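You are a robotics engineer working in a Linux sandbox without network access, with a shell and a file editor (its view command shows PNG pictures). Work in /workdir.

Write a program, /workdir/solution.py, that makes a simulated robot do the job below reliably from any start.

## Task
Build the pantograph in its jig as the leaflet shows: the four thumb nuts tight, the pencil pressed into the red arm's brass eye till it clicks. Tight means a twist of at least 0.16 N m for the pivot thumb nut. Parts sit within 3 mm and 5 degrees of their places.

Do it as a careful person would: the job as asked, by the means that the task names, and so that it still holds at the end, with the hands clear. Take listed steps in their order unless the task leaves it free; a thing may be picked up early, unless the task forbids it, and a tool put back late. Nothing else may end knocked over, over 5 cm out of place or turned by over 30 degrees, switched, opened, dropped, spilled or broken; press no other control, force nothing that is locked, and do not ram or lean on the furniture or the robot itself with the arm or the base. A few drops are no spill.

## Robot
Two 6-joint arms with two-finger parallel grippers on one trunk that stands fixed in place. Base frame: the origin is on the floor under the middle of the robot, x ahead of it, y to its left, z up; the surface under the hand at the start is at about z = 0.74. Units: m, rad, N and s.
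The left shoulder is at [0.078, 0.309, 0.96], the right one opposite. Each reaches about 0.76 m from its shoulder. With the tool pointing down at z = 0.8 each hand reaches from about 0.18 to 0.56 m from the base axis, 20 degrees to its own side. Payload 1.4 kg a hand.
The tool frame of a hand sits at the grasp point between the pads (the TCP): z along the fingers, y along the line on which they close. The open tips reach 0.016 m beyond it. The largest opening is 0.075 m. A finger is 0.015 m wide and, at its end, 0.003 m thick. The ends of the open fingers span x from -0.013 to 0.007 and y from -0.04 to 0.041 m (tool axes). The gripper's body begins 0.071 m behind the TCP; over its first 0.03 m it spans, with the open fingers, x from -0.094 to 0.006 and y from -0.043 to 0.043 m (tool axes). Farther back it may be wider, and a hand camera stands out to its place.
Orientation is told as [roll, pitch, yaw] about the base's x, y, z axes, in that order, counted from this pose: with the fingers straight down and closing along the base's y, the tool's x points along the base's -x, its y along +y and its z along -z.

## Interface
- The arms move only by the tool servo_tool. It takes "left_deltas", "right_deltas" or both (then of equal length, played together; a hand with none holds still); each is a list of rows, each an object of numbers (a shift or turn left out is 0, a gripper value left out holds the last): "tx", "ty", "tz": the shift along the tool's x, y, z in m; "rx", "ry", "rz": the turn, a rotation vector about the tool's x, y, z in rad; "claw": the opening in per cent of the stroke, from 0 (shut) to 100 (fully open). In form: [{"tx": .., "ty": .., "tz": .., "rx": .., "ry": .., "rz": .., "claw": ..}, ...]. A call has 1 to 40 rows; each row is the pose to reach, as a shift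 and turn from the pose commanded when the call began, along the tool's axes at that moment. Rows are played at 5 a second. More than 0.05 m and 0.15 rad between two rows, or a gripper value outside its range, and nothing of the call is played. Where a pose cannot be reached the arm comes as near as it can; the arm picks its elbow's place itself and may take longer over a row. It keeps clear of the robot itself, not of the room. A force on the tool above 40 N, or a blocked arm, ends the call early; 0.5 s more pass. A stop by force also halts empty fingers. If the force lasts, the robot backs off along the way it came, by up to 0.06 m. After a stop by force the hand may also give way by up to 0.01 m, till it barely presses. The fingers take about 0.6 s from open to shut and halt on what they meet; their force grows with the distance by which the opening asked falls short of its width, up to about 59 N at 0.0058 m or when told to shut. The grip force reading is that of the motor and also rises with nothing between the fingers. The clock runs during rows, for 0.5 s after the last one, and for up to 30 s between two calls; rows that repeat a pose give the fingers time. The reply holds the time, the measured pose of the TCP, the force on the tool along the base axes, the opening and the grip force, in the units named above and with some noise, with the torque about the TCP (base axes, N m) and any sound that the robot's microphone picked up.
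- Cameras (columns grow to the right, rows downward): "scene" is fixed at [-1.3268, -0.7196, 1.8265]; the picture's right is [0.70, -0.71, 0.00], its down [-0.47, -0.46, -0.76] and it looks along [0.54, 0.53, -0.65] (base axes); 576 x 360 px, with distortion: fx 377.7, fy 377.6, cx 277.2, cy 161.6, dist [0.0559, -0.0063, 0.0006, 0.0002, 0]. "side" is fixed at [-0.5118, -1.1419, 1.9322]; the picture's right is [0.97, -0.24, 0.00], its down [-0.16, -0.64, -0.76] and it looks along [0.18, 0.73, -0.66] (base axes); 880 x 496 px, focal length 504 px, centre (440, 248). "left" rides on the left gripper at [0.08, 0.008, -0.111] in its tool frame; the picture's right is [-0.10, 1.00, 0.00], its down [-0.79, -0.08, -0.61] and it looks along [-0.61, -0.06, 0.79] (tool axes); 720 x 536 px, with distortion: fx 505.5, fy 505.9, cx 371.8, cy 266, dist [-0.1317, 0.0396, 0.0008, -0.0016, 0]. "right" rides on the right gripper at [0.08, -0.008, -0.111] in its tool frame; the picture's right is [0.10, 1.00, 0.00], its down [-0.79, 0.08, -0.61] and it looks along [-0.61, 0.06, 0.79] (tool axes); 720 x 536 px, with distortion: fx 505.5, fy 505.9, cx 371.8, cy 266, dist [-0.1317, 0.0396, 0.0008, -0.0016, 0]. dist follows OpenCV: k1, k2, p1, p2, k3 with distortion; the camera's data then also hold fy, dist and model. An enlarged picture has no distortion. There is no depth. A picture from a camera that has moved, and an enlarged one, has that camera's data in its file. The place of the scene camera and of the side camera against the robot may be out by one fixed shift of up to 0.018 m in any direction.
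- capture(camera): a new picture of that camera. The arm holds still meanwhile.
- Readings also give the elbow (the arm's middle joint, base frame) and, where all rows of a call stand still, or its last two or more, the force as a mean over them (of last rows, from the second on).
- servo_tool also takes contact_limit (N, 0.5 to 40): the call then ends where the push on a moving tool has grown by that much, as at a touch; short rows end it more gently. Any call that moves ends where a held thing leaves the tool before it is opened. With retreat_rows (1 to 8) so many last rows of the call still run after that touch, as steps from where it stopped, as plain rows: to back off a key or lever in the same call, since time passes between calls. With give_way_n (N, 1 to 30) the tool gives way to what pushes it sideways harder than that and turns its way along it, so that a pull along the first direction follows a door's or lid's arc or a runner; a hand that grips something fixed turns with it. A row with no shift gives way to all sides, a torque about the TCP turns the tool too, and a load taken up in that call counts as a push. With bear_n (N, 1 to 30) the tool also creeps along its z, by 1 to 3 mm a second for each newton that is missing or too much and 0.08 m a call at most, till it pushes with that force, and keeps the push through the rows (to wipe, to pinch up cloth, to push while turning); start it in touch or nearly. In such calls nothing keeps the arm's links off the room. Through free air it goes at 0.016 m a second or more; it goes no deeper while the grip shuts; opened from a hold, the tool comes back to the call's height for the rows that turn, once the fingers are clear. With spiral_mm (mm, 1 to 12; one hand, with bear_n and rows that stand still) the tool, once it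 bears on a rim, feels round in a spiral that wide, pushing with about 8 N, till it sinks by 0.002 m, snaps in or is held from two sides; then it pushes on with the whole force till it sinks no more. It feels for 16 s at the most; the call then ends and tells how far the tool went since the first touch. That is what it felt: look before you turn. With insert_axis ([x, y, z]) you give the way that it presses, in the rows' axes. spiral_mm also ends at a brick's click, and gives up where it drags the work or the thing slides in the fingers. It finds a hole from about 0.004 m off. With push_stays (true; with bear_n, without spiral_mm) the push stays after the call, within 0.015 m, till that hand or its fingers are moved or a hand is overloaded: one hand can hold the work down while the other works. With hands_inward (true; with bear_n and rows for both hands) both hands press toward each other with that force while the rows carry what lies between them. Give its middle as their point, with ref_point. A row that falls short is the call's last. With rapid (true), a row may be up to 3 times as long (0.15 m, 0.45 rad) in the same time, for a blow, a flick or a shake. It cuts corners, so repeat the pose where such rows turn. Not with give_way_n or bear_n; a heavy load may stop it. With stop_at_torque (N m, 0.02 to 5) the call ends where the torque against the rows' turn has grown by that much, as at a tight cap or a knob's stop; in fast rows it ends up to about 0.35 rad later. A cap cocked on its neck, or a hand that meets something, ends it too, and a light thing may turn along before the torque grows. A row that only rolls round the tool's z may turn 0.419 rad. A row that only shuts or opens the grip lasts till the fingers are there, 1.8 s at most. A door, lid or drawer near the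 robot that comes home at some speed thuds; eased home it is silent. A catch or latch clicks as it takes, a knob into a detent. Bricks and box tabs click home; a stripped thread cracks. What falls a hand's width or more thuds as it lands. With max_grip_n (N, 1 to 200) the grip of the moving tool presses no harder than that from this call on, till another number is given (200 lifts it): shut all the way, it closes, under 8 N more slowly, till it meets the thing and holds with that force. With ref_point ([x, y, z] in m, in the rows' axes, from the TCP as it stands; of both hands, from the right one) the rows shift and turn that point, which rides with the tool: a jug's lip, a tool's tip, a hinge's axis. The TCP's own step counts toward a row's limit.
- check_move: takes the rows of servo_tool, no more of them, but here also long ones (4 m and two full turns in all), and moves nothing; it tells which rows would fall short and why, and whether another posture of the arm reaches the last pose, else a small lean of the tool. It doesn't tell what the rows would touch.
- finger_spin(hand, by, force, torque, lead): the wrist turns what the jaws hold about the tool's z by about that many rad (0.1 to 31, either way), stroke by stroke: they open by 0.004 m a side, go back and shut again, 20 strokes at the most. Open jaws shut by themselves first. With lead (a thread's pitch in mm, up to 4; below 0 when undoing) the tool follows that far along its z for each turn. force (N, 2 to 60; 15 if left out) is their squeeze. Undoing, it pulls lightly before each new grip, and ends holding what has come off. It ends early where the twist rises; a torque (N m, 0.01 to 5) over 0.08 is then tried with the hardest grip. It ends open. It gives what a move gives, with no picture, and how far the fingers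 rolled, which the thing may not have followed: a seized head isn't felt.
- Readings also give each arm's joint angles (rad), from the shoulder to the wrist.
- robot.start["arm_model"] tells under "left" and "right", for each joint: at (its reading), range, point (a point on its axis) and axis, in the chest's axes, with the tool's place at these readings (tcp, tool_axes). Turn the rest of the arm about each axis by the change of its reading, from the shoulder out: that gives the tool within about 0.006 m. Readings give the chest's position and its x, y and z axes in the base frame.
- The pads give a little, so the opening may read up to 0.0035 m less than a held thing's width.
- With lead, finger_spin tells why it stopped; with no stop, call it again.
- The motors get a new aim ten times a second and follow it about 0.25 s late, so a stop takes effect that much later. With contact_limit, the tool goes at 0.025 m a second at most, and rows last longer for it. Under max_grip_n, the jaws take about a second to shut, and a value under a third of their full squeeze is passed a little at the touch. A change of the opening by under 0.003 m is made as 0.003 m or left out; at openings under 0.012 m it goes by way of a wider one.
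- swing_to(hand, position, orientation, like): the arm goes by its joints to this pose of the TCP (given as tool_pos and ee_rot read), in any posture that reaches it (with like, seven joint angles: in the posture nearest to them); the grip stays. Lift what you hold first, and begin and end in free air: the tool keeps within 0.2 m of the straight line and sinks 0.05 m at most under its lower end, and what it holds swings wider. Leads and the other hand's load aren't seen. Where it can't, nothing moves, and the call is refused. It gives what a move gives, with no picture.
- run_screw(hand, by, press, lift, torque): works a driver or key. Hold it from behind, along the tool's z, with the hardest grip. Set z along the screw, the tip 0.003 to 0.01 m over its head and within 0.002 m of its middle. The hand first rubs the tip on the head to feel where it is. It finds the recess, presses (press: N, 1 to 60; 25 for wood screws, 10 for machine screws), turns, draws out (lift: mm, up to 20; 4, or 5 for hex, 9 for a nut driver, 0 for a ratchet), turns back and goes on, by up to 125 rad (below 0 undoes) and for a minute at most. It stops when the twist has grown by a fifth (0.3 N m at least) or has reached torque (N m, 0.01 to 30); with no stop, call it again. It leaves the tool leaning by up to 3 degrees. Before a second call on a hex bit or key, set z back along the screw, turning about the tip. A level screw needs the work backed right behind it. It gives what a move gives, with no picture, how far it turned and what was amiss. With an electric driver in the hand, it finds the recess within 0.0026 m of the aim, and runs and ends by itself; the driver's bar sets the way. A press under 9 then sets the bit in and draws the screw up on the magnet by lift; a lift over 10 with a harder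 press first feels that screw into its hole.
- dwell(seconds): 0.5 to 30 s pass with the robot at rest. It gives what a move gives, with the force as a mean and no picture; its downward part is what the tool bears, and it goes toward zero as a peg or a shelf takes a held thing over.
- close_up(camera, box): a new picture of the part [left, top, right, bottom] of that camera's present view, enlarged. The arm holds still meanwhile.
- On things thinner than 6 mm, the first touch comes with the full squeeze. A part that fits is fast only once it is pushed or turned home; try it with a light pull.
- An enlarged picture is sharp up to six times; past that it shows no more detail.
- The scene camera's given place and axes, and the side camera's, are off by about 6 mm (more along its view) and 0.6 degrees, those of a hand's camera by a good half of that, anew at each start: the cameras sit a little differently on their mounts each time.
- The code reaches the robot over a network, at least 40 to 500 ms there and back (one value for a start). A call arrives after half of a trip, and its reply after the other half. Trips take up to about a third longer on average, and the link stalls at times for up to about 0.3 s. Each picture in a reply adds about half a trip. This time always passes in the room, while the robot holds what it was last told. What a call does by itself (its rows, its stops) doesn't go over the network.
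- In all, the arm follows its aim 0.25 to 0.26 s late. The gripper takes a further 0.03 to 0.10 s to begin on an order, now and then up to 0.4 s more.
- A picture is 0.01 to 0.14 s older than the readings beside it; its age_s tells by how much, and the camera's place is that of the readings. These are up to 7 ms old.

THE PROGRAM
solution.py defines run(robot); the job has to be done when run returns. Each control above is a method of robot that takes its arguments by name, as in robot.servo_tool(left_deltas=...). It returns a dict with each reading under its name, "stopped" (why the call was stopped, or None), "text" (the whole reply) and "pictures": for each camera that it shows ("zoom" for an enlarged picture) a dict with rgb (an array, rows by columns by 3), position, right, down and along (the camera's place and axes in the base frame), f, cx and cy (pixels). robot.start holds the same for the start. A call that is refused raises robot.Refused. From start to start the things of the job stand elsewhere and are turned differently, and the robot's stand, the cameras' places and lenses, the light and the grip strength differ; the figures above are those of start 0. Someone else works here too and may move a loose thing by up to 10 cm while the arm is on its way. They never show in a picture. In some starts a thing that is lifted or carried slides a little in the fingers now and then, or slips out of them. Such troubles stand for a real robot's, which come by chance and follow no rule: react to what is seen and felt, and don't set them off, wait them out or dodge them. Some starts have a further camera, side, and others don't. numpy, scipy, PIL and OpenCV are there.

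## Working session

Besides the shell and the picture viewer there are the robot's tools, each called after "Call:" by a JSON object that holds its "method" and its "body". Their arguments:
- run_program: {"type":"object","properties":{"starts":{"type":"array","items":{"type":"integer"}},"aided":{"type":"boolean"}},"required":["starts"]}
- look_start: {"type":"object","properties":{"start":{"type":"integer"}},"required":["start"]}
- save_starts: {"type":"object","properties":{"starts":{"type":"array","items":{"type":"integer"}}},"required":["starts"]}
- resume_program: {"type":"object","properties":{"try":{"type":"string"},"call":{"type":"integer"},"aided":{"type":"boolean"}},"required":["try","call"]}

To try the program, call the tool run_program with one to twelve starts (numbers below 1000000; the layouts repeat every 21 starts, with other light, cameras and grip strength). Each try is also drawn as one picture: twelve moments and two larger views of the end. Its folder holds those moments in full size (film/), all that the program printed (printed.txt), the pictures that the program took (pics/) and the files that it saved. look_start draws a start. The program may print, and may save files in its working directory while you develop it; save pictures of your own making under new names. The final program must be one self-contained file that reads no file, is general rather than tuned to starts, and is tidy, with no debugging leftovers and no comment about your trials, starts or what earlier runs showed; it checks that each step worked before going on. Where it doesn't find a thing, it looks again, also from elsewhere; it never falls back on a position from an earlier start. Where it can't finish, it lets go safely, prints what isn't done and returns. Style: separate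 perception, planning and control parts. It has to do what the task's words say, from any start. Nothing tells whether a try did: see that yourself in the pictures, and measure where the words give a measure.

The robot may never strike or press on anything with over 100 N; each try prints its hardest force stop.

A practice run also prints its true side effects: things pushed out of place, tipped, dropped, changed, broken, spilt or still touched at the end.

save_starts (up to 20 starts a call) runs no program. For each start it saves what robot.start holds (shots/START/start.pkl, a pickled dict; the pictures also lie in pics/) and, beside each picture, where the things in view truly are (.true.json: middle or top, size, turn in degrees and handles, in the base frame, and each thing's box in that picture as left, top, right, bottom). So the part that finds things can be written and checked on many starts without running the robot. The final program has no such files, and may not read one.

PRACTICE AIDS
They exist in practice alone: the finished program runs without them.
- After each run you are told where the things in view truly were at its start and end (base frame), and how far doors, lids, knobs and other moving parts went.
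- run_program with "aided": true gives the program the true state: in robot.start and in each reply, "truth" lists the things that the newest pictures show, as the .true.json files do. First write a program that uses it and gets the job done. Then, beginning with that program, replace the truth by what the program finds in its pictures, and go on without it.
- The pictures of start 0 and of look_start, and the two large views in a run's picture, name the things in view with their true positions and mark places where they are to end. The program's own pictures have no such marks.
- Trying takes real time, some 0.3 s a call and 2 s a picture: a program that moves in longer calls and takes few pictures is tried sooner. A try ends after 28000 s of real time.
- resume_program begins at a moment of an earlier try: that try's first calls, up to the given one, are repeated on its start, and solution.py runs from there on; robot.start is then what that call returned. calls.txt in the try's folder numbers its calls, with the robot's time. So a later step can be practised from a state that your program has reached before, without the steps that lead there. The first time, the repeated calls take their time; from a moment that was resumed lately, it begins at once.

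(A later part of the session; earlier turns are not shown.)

```bash
cd /workdir; cat runs/058_start111/printed.txt | cut -c1-220 | sed -n 1,140p; ls runs/058_start111/cases | tr '\n' ' '; cat dev/mp.py dev/mo.py
```

```text
[17 28s] survey
[35 70s] prepared [432.7  26.4 760. ] yaw 3 tilt 0.0 [('tracer p', np.float64(0.82), 64, -20), ('pivot po', np.float64(0.83), 43, -25), ('thumb nu', np.float64(0.74), 38, -31), ('thumb nu', np.float64(0.75), 42, -43), ('
[ck 35 call 35 t=70]
[35 70s] STEP far
[37 77s]  pick pivot post 0.75 left final 4.3 0.006  [ 427 -248  790] L50 y-50 -> [643  41 794] L50 y-27 
[40 86s]   nofix
[40 86s]   measure pivot post 0.92 83 [-0.2 -1.4 -1. ] [ 430.5 -253.1  738.9] yaw 70 tilt 1.8
[49 97s]   hold 0.97 64 [ 1.6 -0.5  2.4] [-0.4 -1.4 -0.3] 0.0041
[52 98s]   hold 0.99 64 [ 1.5 -0.3  2.5] [ 0.2 -0.9 -0.1] 0.0041
[56 107s]   work [205.3   9.2 -11.4] tilt 0.5 [-3.4, 2.4, 5.2] 
[59 110s]   seated pivot post 0.79 48 [ 0.1  0.6 -0.3]
[62 112s]   seated pivot post 0.78 56 [-0.1  0.8 -0.1]
[ck 62 call 62 t=112]
[62 112s] STEP left
[67 124s]  pick pivot post 0.48 right final 5.6 0.006  [700 -58 789] L59 y27 -> [531 121 793] L58 y33 
[70 131s]   nofix
[70 131s]   measure pivot post 0.47 61 [-0.7  0.3  1.3] [702.8 -55.9 741.3] yaw -8 tilt 1.0
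left: the pivot post is not where it was
[70 131s] REGROUP [('right', None, 0.0178)]
[ck 71 call 71 t=134]
[71 134s] STEP left
[82 151s]   occupant None
[87 166s]  pick pivot post 0.58 right final 8.0 0.006  [695 -60 789] L58 y29 -> [531 121 793] L58 y33 
[90 173s]   nofix
[90 173s]   measure pivot post 0.61 58 [ 0.   2.1 -1.8] [698.3 -56.4 738.1] yaw 96 tilt 2.8
[105 194s]   hold 0.81 58 [-7.7  0.8  3.8] [8.5 0.5 5.5] 0.0042
[108 196s]   hold 0.89 55 [-7.3  0.8  2.9] [ 8.4 -0.8  5.4] 0.0042
[110 203s]   work [116.5  99.1  -8.3] tilt 0.2 [-0.1, 1.4, 5.9] 
[113 206s]   seated pivot post 0.89 50 [ 0.3  0.7 -0.5]
[ck 113 call 113 t=206]
[113 206s] STEP right
[116 212s]  pick anchor block 0.8 right RELAY 1.5 0.006  [ 744 -322  786] L54 y-4 -> [ 744 -322  786] L54 y-4 
[119 222s]   nofix
[119 222s]   measure anchor block 0.91 121 [ 1.8 -1.1 -0.8] [ 751.1 -324.   738.6] yaw 72 tilt 0.5
[126 230s]  drag pivot post 0.72 right [717 -48 792] L60 y-79 -> [ 704 -190  799] L43 y-86 lying
[128 239s]   nofix
[128 239s]   measure pivot post 0.76 74 [ 3.8  0.1 -0.2] [713.6  -8.9 748.3] yaw -46 tilt 89.1
[136 260s]   nofix
[137 260s]   hold 0.82 148 [0.9 0.  1.3] [-0.5  1.7 -0.2] 0.0048
[138 264s]   work [ 296.8 -368.6    3.6] tilt 0.6 [-0.6, -0.3, -0.7] 
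[143 285s]  inspect: not seen pivot post [ 711.3 -167.5  748.6] False
[143 285s] seek [ 711.3 -167.5  748.6]
[149 302s] seek [545.2 -57.1 744. ]
[155 314s] survey
[179 372s]   nofix
right: no pivot post is found
[213 456s] REGROUP [('left', None, 0.0744)]
[ck 213 call 213 t=456]
[213 456s] STEP right
[224 472s]   occupant None
[224 472s] seek [ 711.3 -167.5  748.6]
[230 489s] seek [545.2 -57.1 744. ]
[236 503s] survey
[282 614s]   nofix
right: no pivot post is found
[294 645s] REGROUP [('left', None, 0.075)]
[ck 294 call 294 t=645]
[294 645s] STEP right
[305 662s]   occupant None
[305 662s] seek [ 711.3 -167.5  748.6]
[311 678s] seek [545.2 -57.1 744. ]
[317 693s] survey
[323 706s]   nofix
[359 796s]   nofix
right: no pivot post is found
[375 834s] REGROUP [('left', None, 0.075)]
[ck 375 call 375 t=834]
[375 834s] STEP right
[386 851s]   occupant None
[386 851s] seek [ 711.3 -167.5  748.6]
[392 867s] seek [545.2 -57.1 744. ]
[398 880s] survey
right: no pivot post is found
[456 1024s] REGROUP [('left', None, 0.075)]
[ck 456 call 456 t=1024]
[456 1024s] STEP right
[467 1040s]   occupant None
[467 1040s] seek [ 711.3 -167.5  748.6]
[473 1056s] seek [545.2 -57.1 744. ]
[479 1070s] survey
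[485 1082s]   nofix
right: no pivot post is found
[537 1205s] REGROUP [('left', None, 0.0746)]
[ck 537 call 537 t=1205]
[537 1205s] STEP right
[548 1221s]   occupant None
[548 1221s] seek [ 711.3 -167.5  748.6]
[554 1234s] seek [545.2 -57.1 744. ]
[560 1246s] survey
[566 1258s]   nofix
right: no pivot post is found
                                                                                                                                                                                                                            
0019_search.z 0021_search.z 0023_search.z 0025_search.z 0027_search.z 0031_search.z 0033_search.z 0035_search.z 0037_search.z 0040_measure.z 0049_held.z 0052_held.z 0059_seated.z 0062_seated.z 0067_search.z 0070_measure.z 0087_search.z 0090_measure.z 0105_held.z 0108_held.z 0113_seated.z 0116_search.z 0119_measure.z 0128_measure.z 0137_held.z 0143_search.z 0145_search.z 0147_search.z 0149_search.z 0151_search.z 0153_search.z 0155_search.z 0157_search.z 0159_search.z 0161_search.z 0163_search.z 0165_search.z 0169_search.z 0171_search.z 0173_search.z 0177_search.z 0179_search.z 0181_search.z 0183_search.z 0185_search.z 0189_search.z 0191_search.z 0193_search.z 0197_search.z 0199_search.z 0201_search.z 0203_search.z 0205_search.z 0209_search.z 0211_search.z 0213_search.z 0226_search.z 0228_search.z 0230_search.z 0232_search.z 0234_search.z 0236_search.z 0238_search.z 0240_search.z 0242_search.z 0244_search.z 0246_search.z 0250_search.z 0252_search.z 0254_search.z 0258_search.z 0260_search.z 0262_search.z 0264_search.z 0266_search.z 0270_search.z 0272_search.z 0274_search.z 0278_search.z 0280_search.z 0282_search.z 0284_search.z 0286_search.z 0290_search.z 0292_search.z 0294_search.z 0307_search.z 0309_search.z 0311_search.z 0313_search.z 0315_search.z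 0317_search.z 0319_search.z 0321_search.z 0323_search.z 0325_search.z 0327_search.z 0331_search.z 0333_search.z 0335_search.z 0339_search.z 0341_search.z 0343_search.z 0345_search.z 0347_search.z 0351_search.z 0353_search.z 0355_search.z 0359_search.z 0361_search.z 0363_search.z 0365_search.z 0367_search.z 0371_search.z 0373_search.z 0375_search.z 0388_search.z 0390_search.z 0392_search.z 0394_search.z 0396_search.z 0398_search.z 0400_search.z 0402_search.z 0404_search.z 0406_search.z 0408_search.z 0412_search.z 0414_search.z 0416_search.z 0420_search.z 0422_search.z 0424_search.z 0426_search.z 0428_search.z 0432_search.z 0434_search.z 0436_search.z 0440_search.z 0442_search.z 0444_search.z 0446_search.z 0448_search.z 0452_search.z 0454_search.z 0456_search.z 0469_search.z 0471_search.z 0473_search.z 0475_search.z 0477_search.z 0479_search.z 0481_search.z 0483_search.z 0485_search.z 0487_search.z 0489_search.z 0493_search.z 0495_search.z 0497_search.z 0501_search.z 0503_search.z 0505_search.z 0507_search.z 0509_search.z 0513_search.z 0515_search.z 0517_search.z 0521_search.z 0523_search.z 0525_search.z 0527_search.z 0529_search.z 0533_search.z 0535_search.z 0537_search.z 0550_search.z 0552_search.z 0554_search.z 0556_search.z 0558_search.z 0560_search.z 0562_search.z 0564_search.z 0566_search.z 0568_search.z 0570_search.z 0574_search.z 0576_search.z 0578_search.z 0582_search.z 0584_search.z 0586_search.z 0588_search.z 0590_search.z 0594_search.z 0596_search.z 0598_search.z 0602_search.z 0604_search.z 0606_search.z 0608_search.z 0610_search.z 0614_search.z 0616_search.z 0618_search.z exec(open('/workdir/dev/h.py').read())
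# mp.py cols width run:callnumber,...   raw pictures by call number
cols,w=int(sys.argv[1]),int(sys.argv[2]); ims=[]
for a in sys.argv[3:]:
    run,ns=a.split(':')
    if '_' not in run: run=sorted(glob.glob(f'/workdir/runs/*_start{run}'))[-1].split('/')[-1]
    calls=[n for n,name,kw,r in pickle.load(open(f'/workdir/runs/{run}/log.pkl','rb')) if name in('capture','close_up')]
    fs=pic_files(run)
    for n in ns.split(','):
        k=max(i for i,c in enumerate(calls) if c<=int(n))
        im=cv2.imread(fs[k])[::-1,::-1]; im=cv2.resize(im,(w,w*536//720),interpolation=cv2.INTER_AREA); cv2.putText(im,f'{run[4:]} {calls[k]}',(5,20),0,0.6,(255,0,255),2); ims.append(im)
while len(ims)%cols: ims.append(ims[0]*0)
cv2.imwrite('/workdir/m1.png',np.vstack([np.hstack(ims[i:i+cols]) for i in range(0,len(ims),cols)]))
import cv2,numpy as np,sys,glob
# mo.py cols width run:n[,n..] ...
cols,w=int(sys.argv[1]),int(sys.argv[2]); ims=[]
for a in sys.argv[3:]:
    run,ns=a.split(':')
    if '_' not in run: run=sorted(glob.glob(f'/workdir/runs/*_start{run}'))[-1].split('/')[-1]
    for n in ns.split(','):
        f=glob.glob(f'/workdir/runs/{run}/o/{int(n):04d}_*.jpg')[0]
        im=cv2.imread(f); im=cv2.resize(im,(w,w*536//720),interpolation=cv2.INTER_AREA); cv2.putText(im,f'{run[4:]} {n}',(5,20),0,0.6,(255,0,255),2); ims.append(im)
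while len(ims)%cols: ims.append(ims[0]*0)
cv2.imwrite('/workdir/m1.png',np.vstack([np.hstack(ims[i:i+cols]) for i in range(0,len(ims),cols)]))
```

```bash
cd /workdir; python dev/mp.py 3 600 058_start111:116,128,142,143,145,147
```

```text
(no output)
```

View /workdir/m1.png

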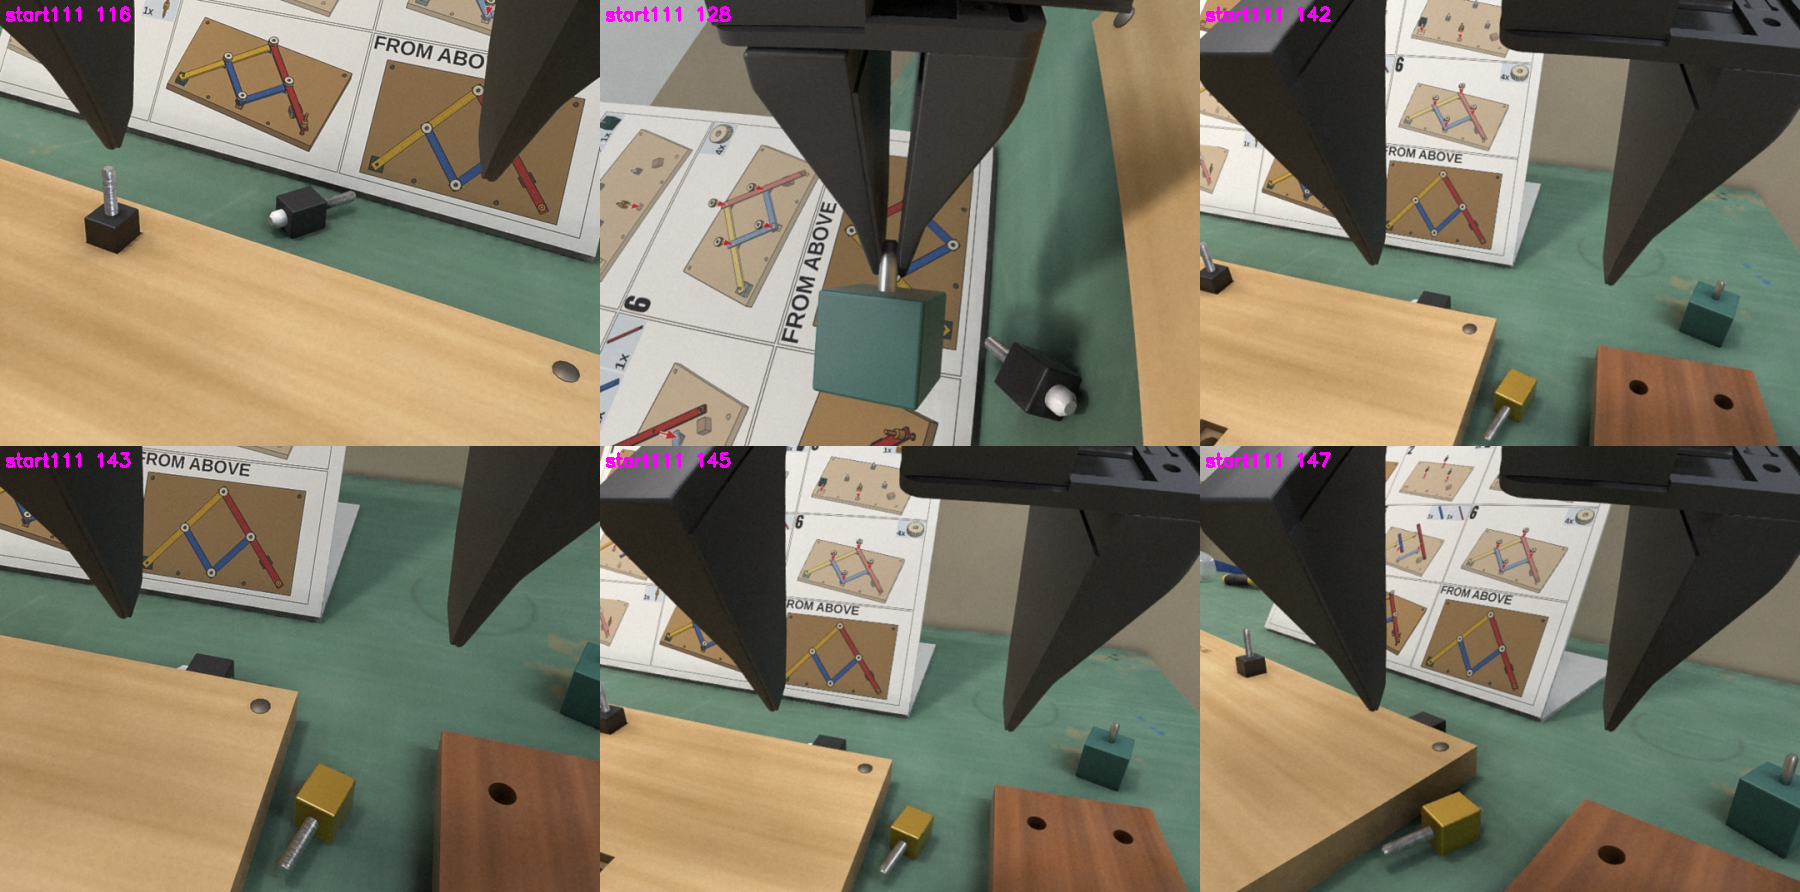

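```bash
cd /workdir; cat src/64_planner.py
```

```text
# ----------------------------------------------------------------------------
# Planning: which hand takes a part, how, and by which way
# ----------------------------------------------------------------------------

Move = namedtuple("Move", "cost strain arm grasp goal final")
Strokes = namedtuple("Strokes", "cost arm lean first last")
Press = namedtuple("Press", "cost arm tool tip")
Drag = namedtuple("Drag", "press tools")
Rake = namedtuple("Rake", "cost peg move")
HOVER = 0.045
CRUISE = TABLE + 0.095
FINGER_ROOM = 0.012
NUT_OPENING = NUT_WIDTH + 0.02
PRESS_DEPTH = 0.001
AWKWARD = 9
EASY_ELBOW = 0.8
ON_SIDE = ry(np.pi / 2)


def cheapest(options):
    return min((option for option in options if np.isfinite(option.cost)), key=lambda option: option.cost, default=None)


def posture_cost(arm, tools):
    """How awkward tool poses are for an arm: more where it has had trouble, and infinite out of its reach."""
    q = arm.calibration.motors(tools)
    room = joint_room(q)
    lean = np.arccos(np.clip(-tools[:, 2, 2], -1, 1))
    stretch = np.clip(1.2 - q[:, 2], 0, 1)
    cost = 0.8 * lean ** 2 + 0.15 * q[:, 5] ** 2 + 2 * np.clip(1 - room / 0.12, 0, 1) + 2 * stretch ** 2
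    cost[room <= 0] = np.inf
    for T in arm.troubles:
        alike = np.einsum("nab,ab->n", tools[:, :3, :3], T[:3, :3]) > 1 + 2 * np.cos(0.3)
        cost += 2 * (alike & (np.linalg.norm(tools[:, :3, 3] - T[:3, 3], axis=1) < 0.06))
    rearmost = (tools[:, 0, :3] @ HAND_OUTLINE.T).min(1) + tools[:, 0, 3] - arm.chain.shoulder[0]
    for k in np.flatnonzero((room > 0) & (rearmost < 0.18)):
        gap = arm.chain.body_room(q[k])
        cost[k] += np.interp(gap, (0.012, 0.035), (3, 0)) if gap > 0.012 else np.inf
    return cost


def hand_costs(arm, terrain, tools, opening):
    costs = posture_cost(arm, tools)
    reached = np.isfinite(costs)
    if reached.any():
        costs[reached] += terrain.crowding(tools[reached], opening)
    return costs


def sight_cost(tool):
    """The camera measures an upright post in the fingers well only from its side, which it sees as the hand leans."""
    return np.interp(-tool[2, 0], (-0.4, -0.15, 0, 0.35), (10, 4, 1.5, 0))


def holding_costs(arm, terrain, kind, poses):
    """The cost of each grasp on a part at each pose, at its best symmetry, and that symmetry."""
    grasps, symmetries = grasps_of(kind), symmetries_of(kind)
    tools = np.array(poses)[:, None, None] @ symmetries @ np.array([grasp.tool for grasp in grasps])[:, None]
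    costs = np.full(tools.shape[:3], np.inf)
    fit = (abs(tools[..., 2, 1]) < 0.2) & (tools[..., 2, 2] < -0.3)
    raised = tools[fit].copy()
    raised[:, 2, 3] += HOVER
    costs[fit] = posture_cost(arm, tools[fit]) + 0.3 * posture_cost(arm, raised)
    widths = np.array([grasp.width for grasp in grasps])[:, None]
    for width in np.unique(widths):
        chosen = np.isfinite(costs) & (widths == width)
        if chosen.any():
            costs[chosen] += terrain.crowding(tools[chosen], width + FINGER_ROOM)
    return costs.min(2), costs.argmin(2)


def relay_poses(scene, terrain, kind, attitude):
    """Places on the jig, or on the arms in it, where a part can be put down: upright, or in an attitude at any yaw."""
    shape, poses = SHAPES[kind], []
    if kind in BARS:
        turns, spots = [rz(np.pi + a) for a in np.radians([-40, -20, 0, 12, 24, 36])], (0.07, 0.107, 0.14)
        spots = itertools.product(spots, np.arange(-0.12, 0.121, 0.015))
    else:
        turns = [np.eye(3)] if attitude is None else [rz(a) @ attitude for a in np.arange(12) * np.pi / 6]
        spots = itertools.product((0.025, 0.107, 0.19), (-0.15, -0.075, 0, 0.075, 0.15))
    for (x, y), R in itertools.product(spots, turns):
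        T = scene.jig @ pose(np.array([x, y, 0]) - R @ shape.middle * (1, 1, 0), R)
        points = apply(T, shape.skin)
        points[:, 2] -= points[:, 2].min()
        rise = -terrain.over(points * (1, 1, 0))
        floor = rise[:, 3].max()
        bearing = points[rise[:, 0] > floor - 0.0015]
        if kind in BARS:
            along = (bearing - apply(T, shape.middle)) @ T[:3, 0]
            balanced = len(along) and min(along.max(), -along.min()) > 0.035
            steady = balanced and floor < TABLE + SHOULDER + ARM_THICKNESS + 0.002
        else:
            sockets = np.linalg.norm(points[:, None, :2] - apply(scene.jig, list(SEAT.values()))[:, :2], axis=2)
            steady = len(bearing) == len(points) and sockets.min() > 0.025 and floor < scene.jig[2, 3] + 0.002
        if steady:
            poses.append(shifted(T, Z * (floor - apply(T, shape.corners)[:, 2].min())))
    return poses


def plan_move(scene, arms, thing, goal):
    """The first move of the cheapest way to bring a thing to its goal, with up to two relays, or None.

    The pencil is better put in by the right hand, as the left one can then hold the frame down.
    """
    terrain, kind = Terrain(scene, thing), thing.kind.removesuffix(" in stand")
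    grasps, symmetries = grasps_of(kind), symmetries_of(kind)
    base = np.array([2 + grasp.cost for grasp in grasps])
    for relays in (False, True):
        poses = [terrain.rested(thing.shape, thing.pose), goal]
        if relays:
            poses += relay_poses(scene, terrain, kind, ON_SIDE if kind in POSTS + ("pencil",) else None)
        if relays and thing.pose[2, 2] < -0.9:
            poses += relay_poses(scene, terrain, kind, ON_SIDE)
        costs, turns = map(np.array, zip(*(holding_costs(arm, terrain, kind, poses) for arm in arms)))
        if kind in POSTS:
            costs[:, 1] += [sight_cost(goal @ grasp.tool) for grasp in grasps]
        if kind == "pencil":
            costs[:, 1] += [[4 * (arm.name == "left")] for arm in arms]
        left = np.where(np.arange(len(poses)) == 1, 0, np.inf)
        for _ in range(2):
            onward = (costs + left[:, None]).min(1)
            left = np.minimum(left, (costs + onward[:, None] + base + 1).min((0, 2)))
            left[0] = np.inf
        total = costs[:, :1] + costs + left[:, None] + base
        a, p, g = np.unravel_index(total.argmin(), total.shape)
        if total[a, p, g] < (np.inf if relays else 8):
            first, second = symmetries[turns[a, 0, g]], symmetries[turns[a, p, g]]
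            grasp = turned_grasp(grasps[g], first)
            return Move(total[a, p, g], costs[a, 0, g], arms[a], grasp, poses[p] @ second @ inv(first), p == 1)
        if np.isinf(costs[:, 0]).all():
            break
    return None


def plan_set_down(scene, arm):
    """Where the held thing is best put down just as it is held, or None."""
    terrain = Terrain(scene, arm.held)
    poses = relay_poses(scene, terrain, arm.held.kind, arm.load[:3, :3])
    if not poses:
        return None
    costs = hand_costs(arm, terrain, np.array(poses) @ inv(arm.hold), arm.grasp.width + FINGER_ROOM)
    return poses[np.argmin(costs)] if np.isfinite(min(costs)) else None


def plan_pinch(scene, arms, thing):
    """A rough pinch of any part of a thing that is hard to grasp, to bring it onto the jig, or None."""
    terrain, options = Terrain(scene, thing), []
    start = terrain.rested(thing.shape, thing.pose)
    yaws, leans = np.linspace(-0.9, 0.9, 13), np.radians([20, 35, *range(44, 72, 3)])
    for arm, yaw, lean, spin in itertools.product(arms, yaws, leans, (0, -0.4, 0.4, -0.75, 0.75)):
        R = tool_turn(heading(thing.middle - arm.chain.shoulder) + yaw, lean) @ rz(spin)
        points = apply(start, thing.shape.fine_skin) @ R
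        tips = np.unique(np.round(points * (1, 0, 1) / 0.002), axis=0) * 0.002 + (0, points[:, 1].mean(), -0.011)
        tools = np.tile(pose(R=R), (len(tips), 1, 1))
        tools[:, :3, 3] = tips @ R.T
        reached = joint_room(arm.calibration.motors(tools)) > 0
        if not reached.any():
            continue
        tips, tools = tips[reached], tools[reached]
        tips[:, 1], widths, leeway = pinches(points, tips)
        tools[:, :3, 3] = tips @ R.T
        widths = np.ceil(widths / 0.004) * 0.004
        for width in np.unique(widths[(leeway > 0) & (widths < STROKE - FINGER_ROOM)]):
            chosen = (leeway > 0) & (widths == width)
            costs = hand_costs(arm, terrain, tools[chosen], width + FINGER_ROOM)
            costs += 6 / leeway[chosen] + 3 * abs(spin) + 20 * width
            tool = inv(start) @ tools[chosen][costs.argmin()]
            grasp = Grasp(tool, apply(tool, Z * 0.011), width, False, 0, True)
            options.append(Move(AWKWARD + costs.min(), costs.min(), arm, grasp, None, False))
    return cheapest(options)


def plan_touch(arms, terrain, thing):
    """How a fingertip, or a held rake, is best laid on top of a thing at the edge of the reach, or None.

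    The hand reaches farthest when it lies on its side. Without a rake it is open and uses its lower finger.
    """
    points = apply(thing.pose, thing.shape.fine_skin)
    top = points[points[:, 2] > points[:, 2].max() - 0.001].mean(0)
    fingertips, options = np.array([point for point in hand_points(STROKE)[0] if point[2] > 0.008]), []
    yaws, leans = np.linspace(-0.3, 0.3, 7), np.radians(np.arange(30, 88, 3))
    for arm, yaw, lean, spin in itertools.product(arms, yaws, leans, LYING):
        ends = apply(arm.hold, arm.held.shape.fine_skin) if arm.held else fingertips
        past = np.array([0.005, 0.002, 0, -0.002, -0.004]) + 0.005 * bool(arm.held)
        outward = heading(top - arm.chain.shoulder)
        R = tool_turn(outward + yaw, lean) @ rz(spin)
        tip = np.average(ends, 0, np.exp(-ends @ R[2] / 0.0015))
        tools = np.array([pose(top + level(outward) * distance - R @ tip, R) for distance in past])
        costs = hand_costs(arm, terrain, tools, arm.opening if arm.held else STROKE) - 500 * past
        options.append(Press(costs.min(), arm, tools[costs.argmin()], tip))
    return cheapest(options)


def plan_rake(scene, arm, thing):
    """Which loose peg an arm best takes to reach a thing, and how: by the stud, with the fingers in line. Or None."""
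    options = []
    for peg in (other for other in scene.loose(*PEGS) if other is not thing):
        terrain = Terrain(scene, peg)
        costs, turns = holding_costs(arm, terrain, peg.kind, [terrain.rested(peg.shape, peg.pose)])
        for grasp, cost, turn in zip(grasps_of(peg.kind), costs[0], symmetries_of(peg.kind)[turns[0]]):
            askew = 2 + grasp.tool[2, 2] - abs(grasp.tool[1, 1])
            if grasp.width < 0.01:
                move = Move(cost, cost, arm, turned_grasp(grasp, turn), peg.pose, False)
                options.append(Rake(cost + 30 * askew + 3 * (peg.kind in POSTS), peg, move))
    return cheapest(options)


def drag_step(press, terrain, tool, step):
    """The tool's pose after a step of a drag, or None. The hand keeps facing outward, and steepens as it comes in."""
    arm, tip = press.arm, apply(tool, press.tip)
    outward = heading(tip + step - arm.chain.shoulder)
    tool = turned(tool, Z * wrap(outward - heading(tip - arm.chain.shoulder)), tip)
    tools = np.array([shifted(turned(tool, level(outward + np.pi / 2) * steeper, tip), step)
                      for steeper in (0, 0.03, 0.06)])
    costs = hand_costs(arm, terrain, tools, arm.opening if arm.held else STROKE)
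    return tools[costs.argmin()] if np.isfinite(costs.min()) else None


def plan_drag(scene, arms, thing):
    """How a thing that is too far away to be grasped is drawn nearer by a fingertip, or None."""
    terrain = Terrain(scene, thing)
    press = plan_touch(arms, terrain, thing)
    if press is None:
        return None
    shoulder, points, ways = press.arm.chain.shoulder, apply(thing.pose, thing.shape.skin), []
    floor = terrain.over(points * (1, 1, 0))[:, 0].max()
    for direction in heading(shoulder - thing.middle) + np.radians(np.arange(-85, 86, 5)):
        tools = [press.tool]
        for length in np.arange(0.01, 0.165, 0.01):
            shift = level(direction) * length
            tools = tools + [drag_step(press, terrain, tools[-1], level(direction) * 0.01)]
            if tools[-1] is None or terrain.over((points + shift) * (1, 1, 0))[:, 1].min() < floor - 0.004:
                break
            ways.append((shifted(thing.pose, shift), length, tools))
    if not ways:
        return None
    ends, lengths, routes = zip(*ways)
    holding = holding_costs(press.arm, terrain, thing.kind.removesuffix(" in stand"), ends)[0].min(1)
    distance = np.linalg.norm(np.array(ends)[:, :2, 3] - shoulder[:2], axis=1)
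    costs = np.minimum(holding + 20 * np.array(lengths), 30 * distance + 2 * np.array(lengths))
    return Drag(press, routes[costs.argmin()])


def can_hold(arm, terrain, T):
    """Whether the hand has room and reach to hold its load at T, give or take a little."""
    return np.isfinite(hand_costs(arm, terrain, (shifted(T, Z * 0.003) @ inv(arm.hold))[None], arm.opening)[0])


def plan_press(scene, arms, point):
    """How the shut fingertips are best set on a point, or None."""
    terrain, options = Terrain(scene), []
    for arm in arms:
        tools = np.array([pad_tool(point + Z * 0.004, lean, heading(point - arm.chain.shoulder) + yaw, PRESS_DEPTH)
                          for yaw in np.linspace(-1.2, 1.2, 9) for lean in LEANS[3:13]])
        costs = hand_costs(arm, terrain, tools, 0) + arm.parked
        tool = shifted(tools[costs.argmin()], -Z * 0.004)
        options.append(Press(costs.min(), arm, tool, apply(inv(tool), point)))
    return cheapest(options)


def plan_strokes(scene, arms, nut, middle):
    """The arm, the lean and the yaws between which a nut on its stud is best turned, or None."""
    terrain, yaws, options = Terrain(scene, nut), np.arange(2.6, -2.6, -0.05), []
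    for arm, lean in itertools.product(arms, LEANS[LEANS > -0.2]):
        tools = np.array([pad_tool(middle, lean, yaw, WHEEL_DEPTH) for yaw in yaws])
        costs = hand_costs(arm, terrain, tools, NUT_OPENING)
        for count in (4, 6, 8, 10, 13, 16, 20, 25, 30, 36, 44, 52, 60):
            windows = np.lib.stride_tricks.sliding_window_view(costs, count + 1)
            totals = 0.5 * (windows.max(1) + windows.mean(1)) + 90 / count
            best = totals.argmin()
            options.append(Strokes(totals[best], arm, lean, yaws[best], yaws[best + count]))
    return cheapest(options)


def transit(arm, terrain, goal, opening):
    """A route to the goal's joint angles on which the hand and its load pass over everything."""
    points = np.vstack(hand_points(opening) + ((apply(arm.hold, arm.held.shape.skin),) if arm.held else ()))
    speed = arm.chain.jacobian((arm.q + goal) / 2) @ (goal - arm.q)
    count = int(max(norm(speed[:3]) / 0.03, norm(speed[3:]) / 0.1, abs(goal - arm.q).max() / 0.12)) + 1
    route = np.linspace(arm.q, goal, count + 1)
    tools = np.array([arm.calibration.tool(q, 0) for q in route])
    room = np.array([terrain.over(apply(T, points))[:, -1].min() for T in tools])
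    if count > 1:
        lowest = np.array([apply(T, points)[:, 2].min() for T in tools])
        under_way = np.linalg.norm(tools[:, None, :2, 3] - tools[[0, -1], :2, 3], axis=2).min(1) > 0.05
        lift = np.clip(np.maximum(0.025 - room, (CRUISE - lowest) * under_way), 0, 0.3)
        lift = np.max(lift[:, None] - 0.015 * abs(np.arange(count + 1) - np.arange(count + 1)[:, None]), 0)
        route = [q if rise <= 0 else np.clip(arm.motors(shifted(T, Z * rise)), *JOINT_RANGE.T)
                 for q, T, rise in zip(route, tools, lift)]
    return list(route) + [goal]


def view_pose(arm, terrain, point, distance, yaws=None, steepness=(0, 1)):
    """Joint angles from which the hand's camera looks down on a point, or None.

    It stays farther off where it has to, or where the sine of its line of sight would leave the range of steepness.
    """
    mount = arm.calibration.mount
    sight = unit(mount[:3, :3] @ (0, -0.2, 1))
    yaws = heading(point - arm.chain.shoulder) + np.linspace(-1.2, 1.2, 9) if yaws is None else yaws
    turns = [tool_turn(yaw, lean) for yaw in yaws for lean in np.linspace(-0.3, 1, 14)]
    steps = (0, 0.04, 0.08, 0.12, 0.16, 0.2)
    tools = np.array([pose(point - R @ (mount[:3, 3] + sight * (distance + farther)), R)
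                      for farther in steps for R in turns])
    fall = -tools[:, 2, :3] @ sight
    costs = 40 * np.repeat(steps, len(turns)) - 1.5 * fall + 40 * abs(fall - np.clip(fall, *steepness))
    if terrain:
        costs += hand_costs(arm, terrain, tools, STROKE)
    else:
        costs += np.where(tools[:, 2, 3] > TABLE + 0.16, posture_cost(arm, tools), np.inf)
    return arm.calibration.motors(tools[costs.argmin()]) if np.isfinite(costs.min()) else None
```

```bash
cd /workdir; cat src/60_terrain.py src/62_grasps.py src/20_things.py
```

```text
# ----------------------------------------------------------------------------
# Planning: the room that the hand has over the table
# ----------------------------------------------------------------------------

MARGINS = (0.001, 0.003, 0.006, 0.012, 0.02)


FINGER_SKINS = [skin(solid, spacing) for solid, spacing in zip(FINGER_SOLIDS[1], (0.004, 0.009))]
BODY_SKIN = np.vstack([skin(PALM, 0.013), skin(WRIST, 0.025), skin(CAMERA_BODY, 0.009)])


def hand_points(opening):
    """Points on the fingertips, and on the rest of the hand."""
    tips, roots = (np.vstack([(points + Y * opening / 2) * (1, side, 1) for side in (-1, 1)])
                   for points in FINGER_SKINS)
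    return tips, np.vstack([roots, BODY_SKIN])


class Terrain:
    """The height of all that stands on the table, also widened by each of the margins."""
    CELL = 0.002
    ORIGIN = np.array([-0.35, -0.75])
    SIZE = (500, 850)

    def __init__(self, scene, without=None):
        self.to_jig = inv(scene.jig)
        self.height = np.full(self.SIZE, TABLE, np.float32)
        self.height[:, int((WORK_AREA[1, 1] - self.ORIGIN[1]) / self.CELL):] = TABLE + CLUTTER_HEIGHT
        paper = cv2.resize(scene.paper().astype(np.uint8), self.SIZE[::-1], interpolation=cv2.INTER_NEAREST)
        leaflet = np.minimum(cv2.distanceTransform(paper, cv2.DIST_L2, 3) * 0.006, 0.3)
        self.height = np.maximum(self.height, TABLE + leaflet)
        for solid in scene.fixtures() + [s for thing in scene.things if thing is not without for s in thing.solids]:
            outline = cv2.convexHull((self.cells(solid.corners)[:, ::-1] * 8).round().astype(np.int32))
            mask = cv2.fillConvexPoly(np.zeros(self.SIZE, np.uint8), outline, 1, shift=3) > 0
            self.height[mask] = np.maximum(self.height[mask], solid.corners[:, 2].max())
        self.widened = np.stack([cv2.dilate(self.height, cv2.getStructuringElement(
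            cv2.MORPH_ELLIPSE, (2 * int(margin / self.CELL) + 1,) * 2)).ravel() for margin in MARGINS], 1)

    def cells(self, points):
        return (points @ self.to_jig[:2, :3].T + self.to_jig[:2, 3] - self.ORIGIN) / self.CELL

    def over(self, points):
        """How high points are over the terrain, for each margin."""
        cells = np.clip(self.cells(points) + 0.5, 0, np.subtract(self.SIZE, 1)).astype(int)
        return points[..., 2:] - self.widened[cells[..., 0] * self.SIZE[1] + cells[..., 1]]

    def rested(self, shape, T):
        """T, raised out of what it lies on."""
        points = apply(T, shape.skin)
        sunk = -self.over(points[points[:, 2] < points[:, 2].min() + 0.002])[:, 0]
        return shifted(T, Z * sunk[sunk < 0.006].max(initial=0))

    def crowding(self, tools, opening):
        """The cost of the hand's nearness to things at many poses; infinite where it would touch."""
        tips, body = hand_points(opening)
        costs = []
        for batch in np.array_split(tools, len(tools) // 200 + 1):
            turns, shifts = batch[:, :3, :3], batch[:, None, :3, 3]
            tip_room, body_room = (self.over(np.einsum("nab,pb->npa", turns, points) + shifts).min(1)
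                                   for points in (tips, body))
            costs.append((tip_room[:, :4] < (0.0005, 0.001, 0.0015, 0.002)) @ (1e6, 1.5, 0.6, 0.2)
                         + (body_room[:, 1:] < (0.002, 0.005, 0.008, 0.012)) @ (1e6, 2.0, 0.6, 0.2))
        costs = np.concatenate(costs)
        return np.where(costs < 1e5, costs, np.inf)

# ----------------------------------------------------------------------------
# Planning: how each part may be held
# ----------------------------------------------------------------------------

Grasp = namedtuple("Grasp", "tool point width round cost rough", defaults=[False])
TIP_OUTLINE = np.array([(7.3, 12.8), (-7, 15), (-31, -16), (7.5, -16)]) / 1000
WHEEL_DEPTH = 0.005
LYING = (-np.pi / 2, np.pi / 2)
LEANS = np.radians([-42, -32, -20, -10, 0, 10, 20, 28, 35, 41, 46, 50, 54, 58, 62, 65, 68, 71])


def pad_point(lean, depth):
    """The middle of a leaning pad, at a given height over its lowest corner."""
    height = TIP_OUTLINE @ (np.sin(lean), np.cos(lean))
    height = height.max() - height - depth
    ends = [a + (b - a) * p / (p - q)
            for a, b, p, q in zip(TIP_OUTLINE, np.roll(TIP_OUTLINE, 1, 0), height, np.roll(height, 1))
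            if p * q < 0]
    tip = TIP_OUTLINE[:2].mean(0)
    x, z = np.mean([tip + (end - tip) * min(1, 0.02 / norm(end - tip)) for end in ends], 0)
    return np.array([x, 0, z])


def grasps_at(point, width, depth, is_round, yaws=(0,), cost=0.0, tips=(0,)):
    """Grasps at a point of a part, for all leans and for each angle by which the part may have tipped over."""
    point = np.array(point, float)
    found = []
    for tip, yaw, lean in itertools.product(tips, yaws, LEANS):
        R = tool_turn(yaw, lean + tip)
        found.append(Grasp(pose(point - R @ pad_point(lean, depth), R), point, width, is_round, cost))
    return found


def pad_tool(point, lean, yaw, depth):
    """The tool's pose with the middle of its pads at a point, and their lowest corner a given depth under it."""
    R = tool_turn(yaw, lean)
    return pose(point - R @ pad_point(lean, depth), R)


def pinches(points, tips):
    """For places of the TCP, how the pads would close on points; all is in the tool's axes.

    Tells the middle and the width of what they catch, and how far off they may be and still find it about as wide.
    """
    planes = ConvexHull(TIP_OUTLINE).equations
    outside = (points[:, ::2] @ planes[:, :2].T + planes[:, 2] - (tips[:, ::2] @ planes[:, :2].T)[:, None]).max(2)
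    widest, *cores = (np.array([np.where(outside < edge, side * points[:, 1], -9).max(1) for side in (1, -1)])
                      for edge in (0.002, -0.002, -0.003, -0.004, -0.005))
    narrower = (widest - cores).max(1)
    leeway = ((np.min(cores, 1) > -9) * np.select([narrower < 0.001, narrower < 0.003], [1, 0.1])).sum(0)
    return (widest[0] - widest[1]) / 2, widest.sum(0), leeway


def clear_of_block(grasps):
    """Grasps on a lying post's stud, slid along it till the fingers are clear of the block, unless that is too far."""
    for grasp in grasps:
        x, _, z = apply(grasp.tool, FINGER_SKINS[0]).T
        slide = max(SHOULDER + 0.006 - z[abs(x) < 0.012].min(), 0)
        if slide < 0.0055:
            yield grasp._replace(tool=shifted(grasp.tool, Z * slide))


@functools.cache
def grasps_of(kind):
    quarter = np.arange(6) * np.pi / 12
    if kind in POSTS:
        return [*grasps_at(Z * 0.045, 0.006, 0.009, True, quarter, 0.6), *grasps_at(Z * 0.026, 0.018, 0.005, False),
                *clear_of_block(grasps_at(Z * 0.046, 0.006, 0.006, True, cost=2, tips=LYING)),
                *grasps_at(Z * 0.025, 0.018, 0.005, False, cost=0.2, tips=LYING),
                *grasps_at(Z * 0.019, 0.018, 0.005, False, tips=LYING)]
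    if kind == "anchor block":
        return [*grasps_at(Z * 0.04, 0.006, 0.007, True, quarter, 1), *grasps_at(Z * 0.026, 0.032, 0.005, False),
                *grasps_at(Z * 0.025, 0.032, 0.005, False, tips=LYING),
                *grasps_at(Z * 0.017, 0.032, 0.005, False, tips=LYING)]
    if kind == "thumb nut":
        return [*grasps_at(Z * WHEEL, NUT_WIDTH, WHEEL_DEPTH, True),
                *grasps_at(Z * WHEEL, NUT_WIDTH, WHEEL_DEPTH, True, cost=6, tips=LYING),
                *grasps_at(Z * (WHEEL - 0.001), NUT_WIDTH, 0.004, True, cost=6, tips=[np.pi])]
    if kind in BARS:
        # The camera should look steeply down on one hole, a little behind the fingers.
        short, long = {-0.028: 0, -0.04: 0.4, 0.02: 4}, {0.03: 0, 0.042: 0.2, -0.098: 2.5, -0.035: 4}
        offsets = short if kind == "link arm" else long
        return sum((grasps_at((way * x, 0, z), 0.018, depth, False, (np.arccos(way),), cost + shallow)
                    for way in (1, -1) for x, cost in offsets.items()
                    for z, depth, shallow in ((0.003, 0.006, 0), (0.004, 0.003, 1.5))), [])
    return [*grasps_at(Z * 0.072, 0.008, 0.008, True), *grasps_at(Z * 0.066, 0.008, 0.004, True, cost=0.5, tips=LYING),
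            *grasps_at(Z * 0.047, 0.016, 0.005, True, tips=LYING)]


@functools.cache
def symmetries_of(kind):
    """The turns about its own axis that leave a part as it is."""
    count = 1 if kind in BARS else 4 if kind in PEGS else 24
    return np.array([pose(R=rz(2 * np.pi * k / count)) for k in range(count)])


def turned_grasp(grasp, symmetry):
    return grasp._replace(tool=symmetry @ grasp.tool, point=apply(symmetry, grasp.point))


def nearest_alike(kind, T, other):
    """Of the poses in which a part looks as at T, the nearest to another."""
    alike = T @ symmetries_of(kind)
    return alike[np.einsum("nab,ab->n", alike[:, :3, :3], other[:3, :3]).argmax()]
# ----------------------------------------------------------------------------
# The things of the job. The jig's frame lies on its top, in the tracer post's socket.
# A part's frame lies in the middle of its underside.
# ----------------------------------------------------------------------------

TABLE = 0.74
JIG_THICKNESS = 0.02
PITCH = 0.14
RISE = PITCH * np.sin(np.radians(50))
SEAT = {"tracer": np.array([0, 0, 0.0]), "left": np.array([RISE, 0.09, 0]),
        "right": np.array([RISE, -0.09, 0]), "far": np.array([2 * RISE, 0, 0]),
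        "anchor": np.array([0, 0.18, 0]), "pencil": np.array([0, -0.18, 0])}
POST_SEATS = ("far", "left", "right", "tracer")
BOARD = np.array([[RISE - 0.135, -0.215, 0], [RISE + 0.135, -0.215, 0],
                  [RISE + 0.135, 0.215, 0], [RISE - 0.135, 0.215, 0]])
SCREWS = np.array([[-0.01475, 0.09, 0], [-0.01475, -0.09, 0], [RISE + 0.12, 0.2, 0], [RISE + 0.12, -0.2, 0]])
PROP = pose((0.040, -0.146, 0), rz(np.radians(40)))
WORK_AREA = np.array([[-0.2, -0.56], [0.48, 0.54]])
CLUTTER_HEIGHT = 0.22

SHOULDER = 0.030
STUD_TOP = 0.054
ARM_THICKNESS = 0.006
NUT_HEIGHT = 0.014
NUT_WIDTH = 0.026
WHEEL = 0.009
REST_TOP = TABLE + 0.016
ANCHOR_WEIGHT = 2.3


def stud(top, chamfer, tip):
    return (Round("steel", SHOULDER, top - chamfer, 0.00275, ends=(False, False)),
            Round("steel", top - chamfer, top, 0.00275, tip, ends=(False, True)))


def bar(stuff, holes, eye=(), shrink=0.0):
    """An arm with holes at the given pitches from its middle, and perhaps an eye's rims. A dark one looks smaller."""
    rims = [(hole, 0.0033) for hole in holes] + [(1, radius) for radius in eye]
    return Shape(Block(stuff, -2 * PITCH * holes[0] + 0.024 - 2 * shrink, 0.018 - shrink, 0, ARM_THICKNESS),
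                 *(Mark((PITCH * hole, 0, ARM_THICKNESS), radius) for hole, radius in rims))


COLLAR = 0.041
PENCIL = (Round("gold", COLLAR, 0.056, 0.008, creases=True), Round("gold", 0.015, COLLAR, 0.00375, ends=(False, False)),
          Round("gold", 0.056, 0.081, 0.00375, ends=(False, True), creases=True),
          Round("wood", 0, 0.015, 0.0003, 0.00375, creases=True))
SHAPES = {
    "pivot post": Shape(Block("black", 0.0177, 0.0177, 0.008, SHOULDER, DARK, 0.0008),
                        Round("white", 0.002, 0.008, 0.0042, 0.005, ends=(False, False)),
                        Round("white", 0, 0.002, 0.002, 0.0042, ends=(False, False)), *stud(STUD_TOP, 0.0012, 0.0018)),
    "tracer post": Shape(Block("gold", 0.0177, 0.0177, 0.008, SHOULDER, ANY, 0.0008),
                         Round("steel", 0, 0.008, 0.0001, 0.0042, ends=(False, False)),
                         *stud(STUD_TOP, 0.0012, 0.0018)),
    "anchor block": Shape(Block("teal", 0.032, 0.032, 0, SHOULDER, ANY, 0.0008, creases=True),
                          *stud(0.046, 0.002, 0.0016)),
    "thumb nut": Shape(Round("white", 0.0045, NUT_HEIGHT, 0.0128, ends=(True, False)),
                       Round("white", 0, 0.0045, 0.008, ends=(True, False), creases=True),
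                       Mark(Z * NUT_HEIGHT, 0.01225), Mark(Z * NUT_HEIGHT, 0.0039),
                       Mark(Z * 0.0137, 0.0128, -1), Mark(0 * Z, 0.0039, -1), roughness=0.00025),
    "anchor arm": bar("yellow", (-1, 0, 1)),
    "link arm": bar("blue", (-0.5, 0.5), shrink=0.0002),
    "pencil arm": bar("red", (-1, 0), eye=(0.004, 0.0085)),
    "pencil": Shape(*PENCIL),
    "pencil in stand": Shape(*PENCIL, Block("brown", 0.044, 0.044, -0.003, 0.041)),
    "pencil stand": Shape(Block("brown", 0.044, 0.044, -0.003, 0.041)),
    "post holder": Shape(Block("brown", 0.1, 0.13, 0, 0.018)),
    "board": Shape(Block("wood", 0.27, 0.43, -JIG_THICKNESS, 0)),
    "rail": Shape(Block("brown", 0.016, 0.06, -0.008, 0)),
    "prop": Shape(Block("brown", 0.024, 0.03, 0, 0.02, DARK)),
}
BARS = ("anchor arm", "link arm", "pencil arm")
POSTS = ("pivot post", "tracer post")
PEGS = POSTS + ("anchor block",)


SEATED = -0.016
LOWER, UPPER, TOP = SEATED + SHOULDER + ARM_THICKNESS * np.arange(3)
Step = namedtuple("Step", "name kind place studs")


def peg_step(seat, kind):
    return Step(seat, kind, pose(SEAT[seat] + Z * SEATED), ())


def bar_step(name, kind, height, *studs, end=None):
    first, last = SEAT[end or studs[0]], SEAT[studs[-1]]
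    return Step(name, kind, pose((first + last) / 2 + Z * height, rz(heading(first - last))), studs)


NUT_STEPS = [Step(seat + " nut", "thumb nut", pose(SEAT[seat] + Z * TOP), (seat,)) for seat in POST_SEATS]
LEAFLET = (
    [peg_step(seat, "pivot post") for seat in ("far", "left", "right")],
    [peg_step("anchor", "anchor block"), peg_step("tracer", "tracer post")],
    [bar_step("yellow arm", "anchor arm", LOWER, "anchor", "left", "far"),
     bar_step("lower link", "link arm", LOWER, "tracer", "right")],
    [bar_step("red arm", "pencil arm", UPPER, "right", "far", end="pencil"),
     bar_step("upper link", "link arm", UPPER, "tracer", "left")],
    NUT_STEPS,
    [Step("pencil", "pencil", pose(SEAT["pencil"] + Z * (TOP - COLLAR)), ())],
    [Step(step.studs[0] + " joint", "joint", step.place, step.studs) for step in NUT_STEPS])
```

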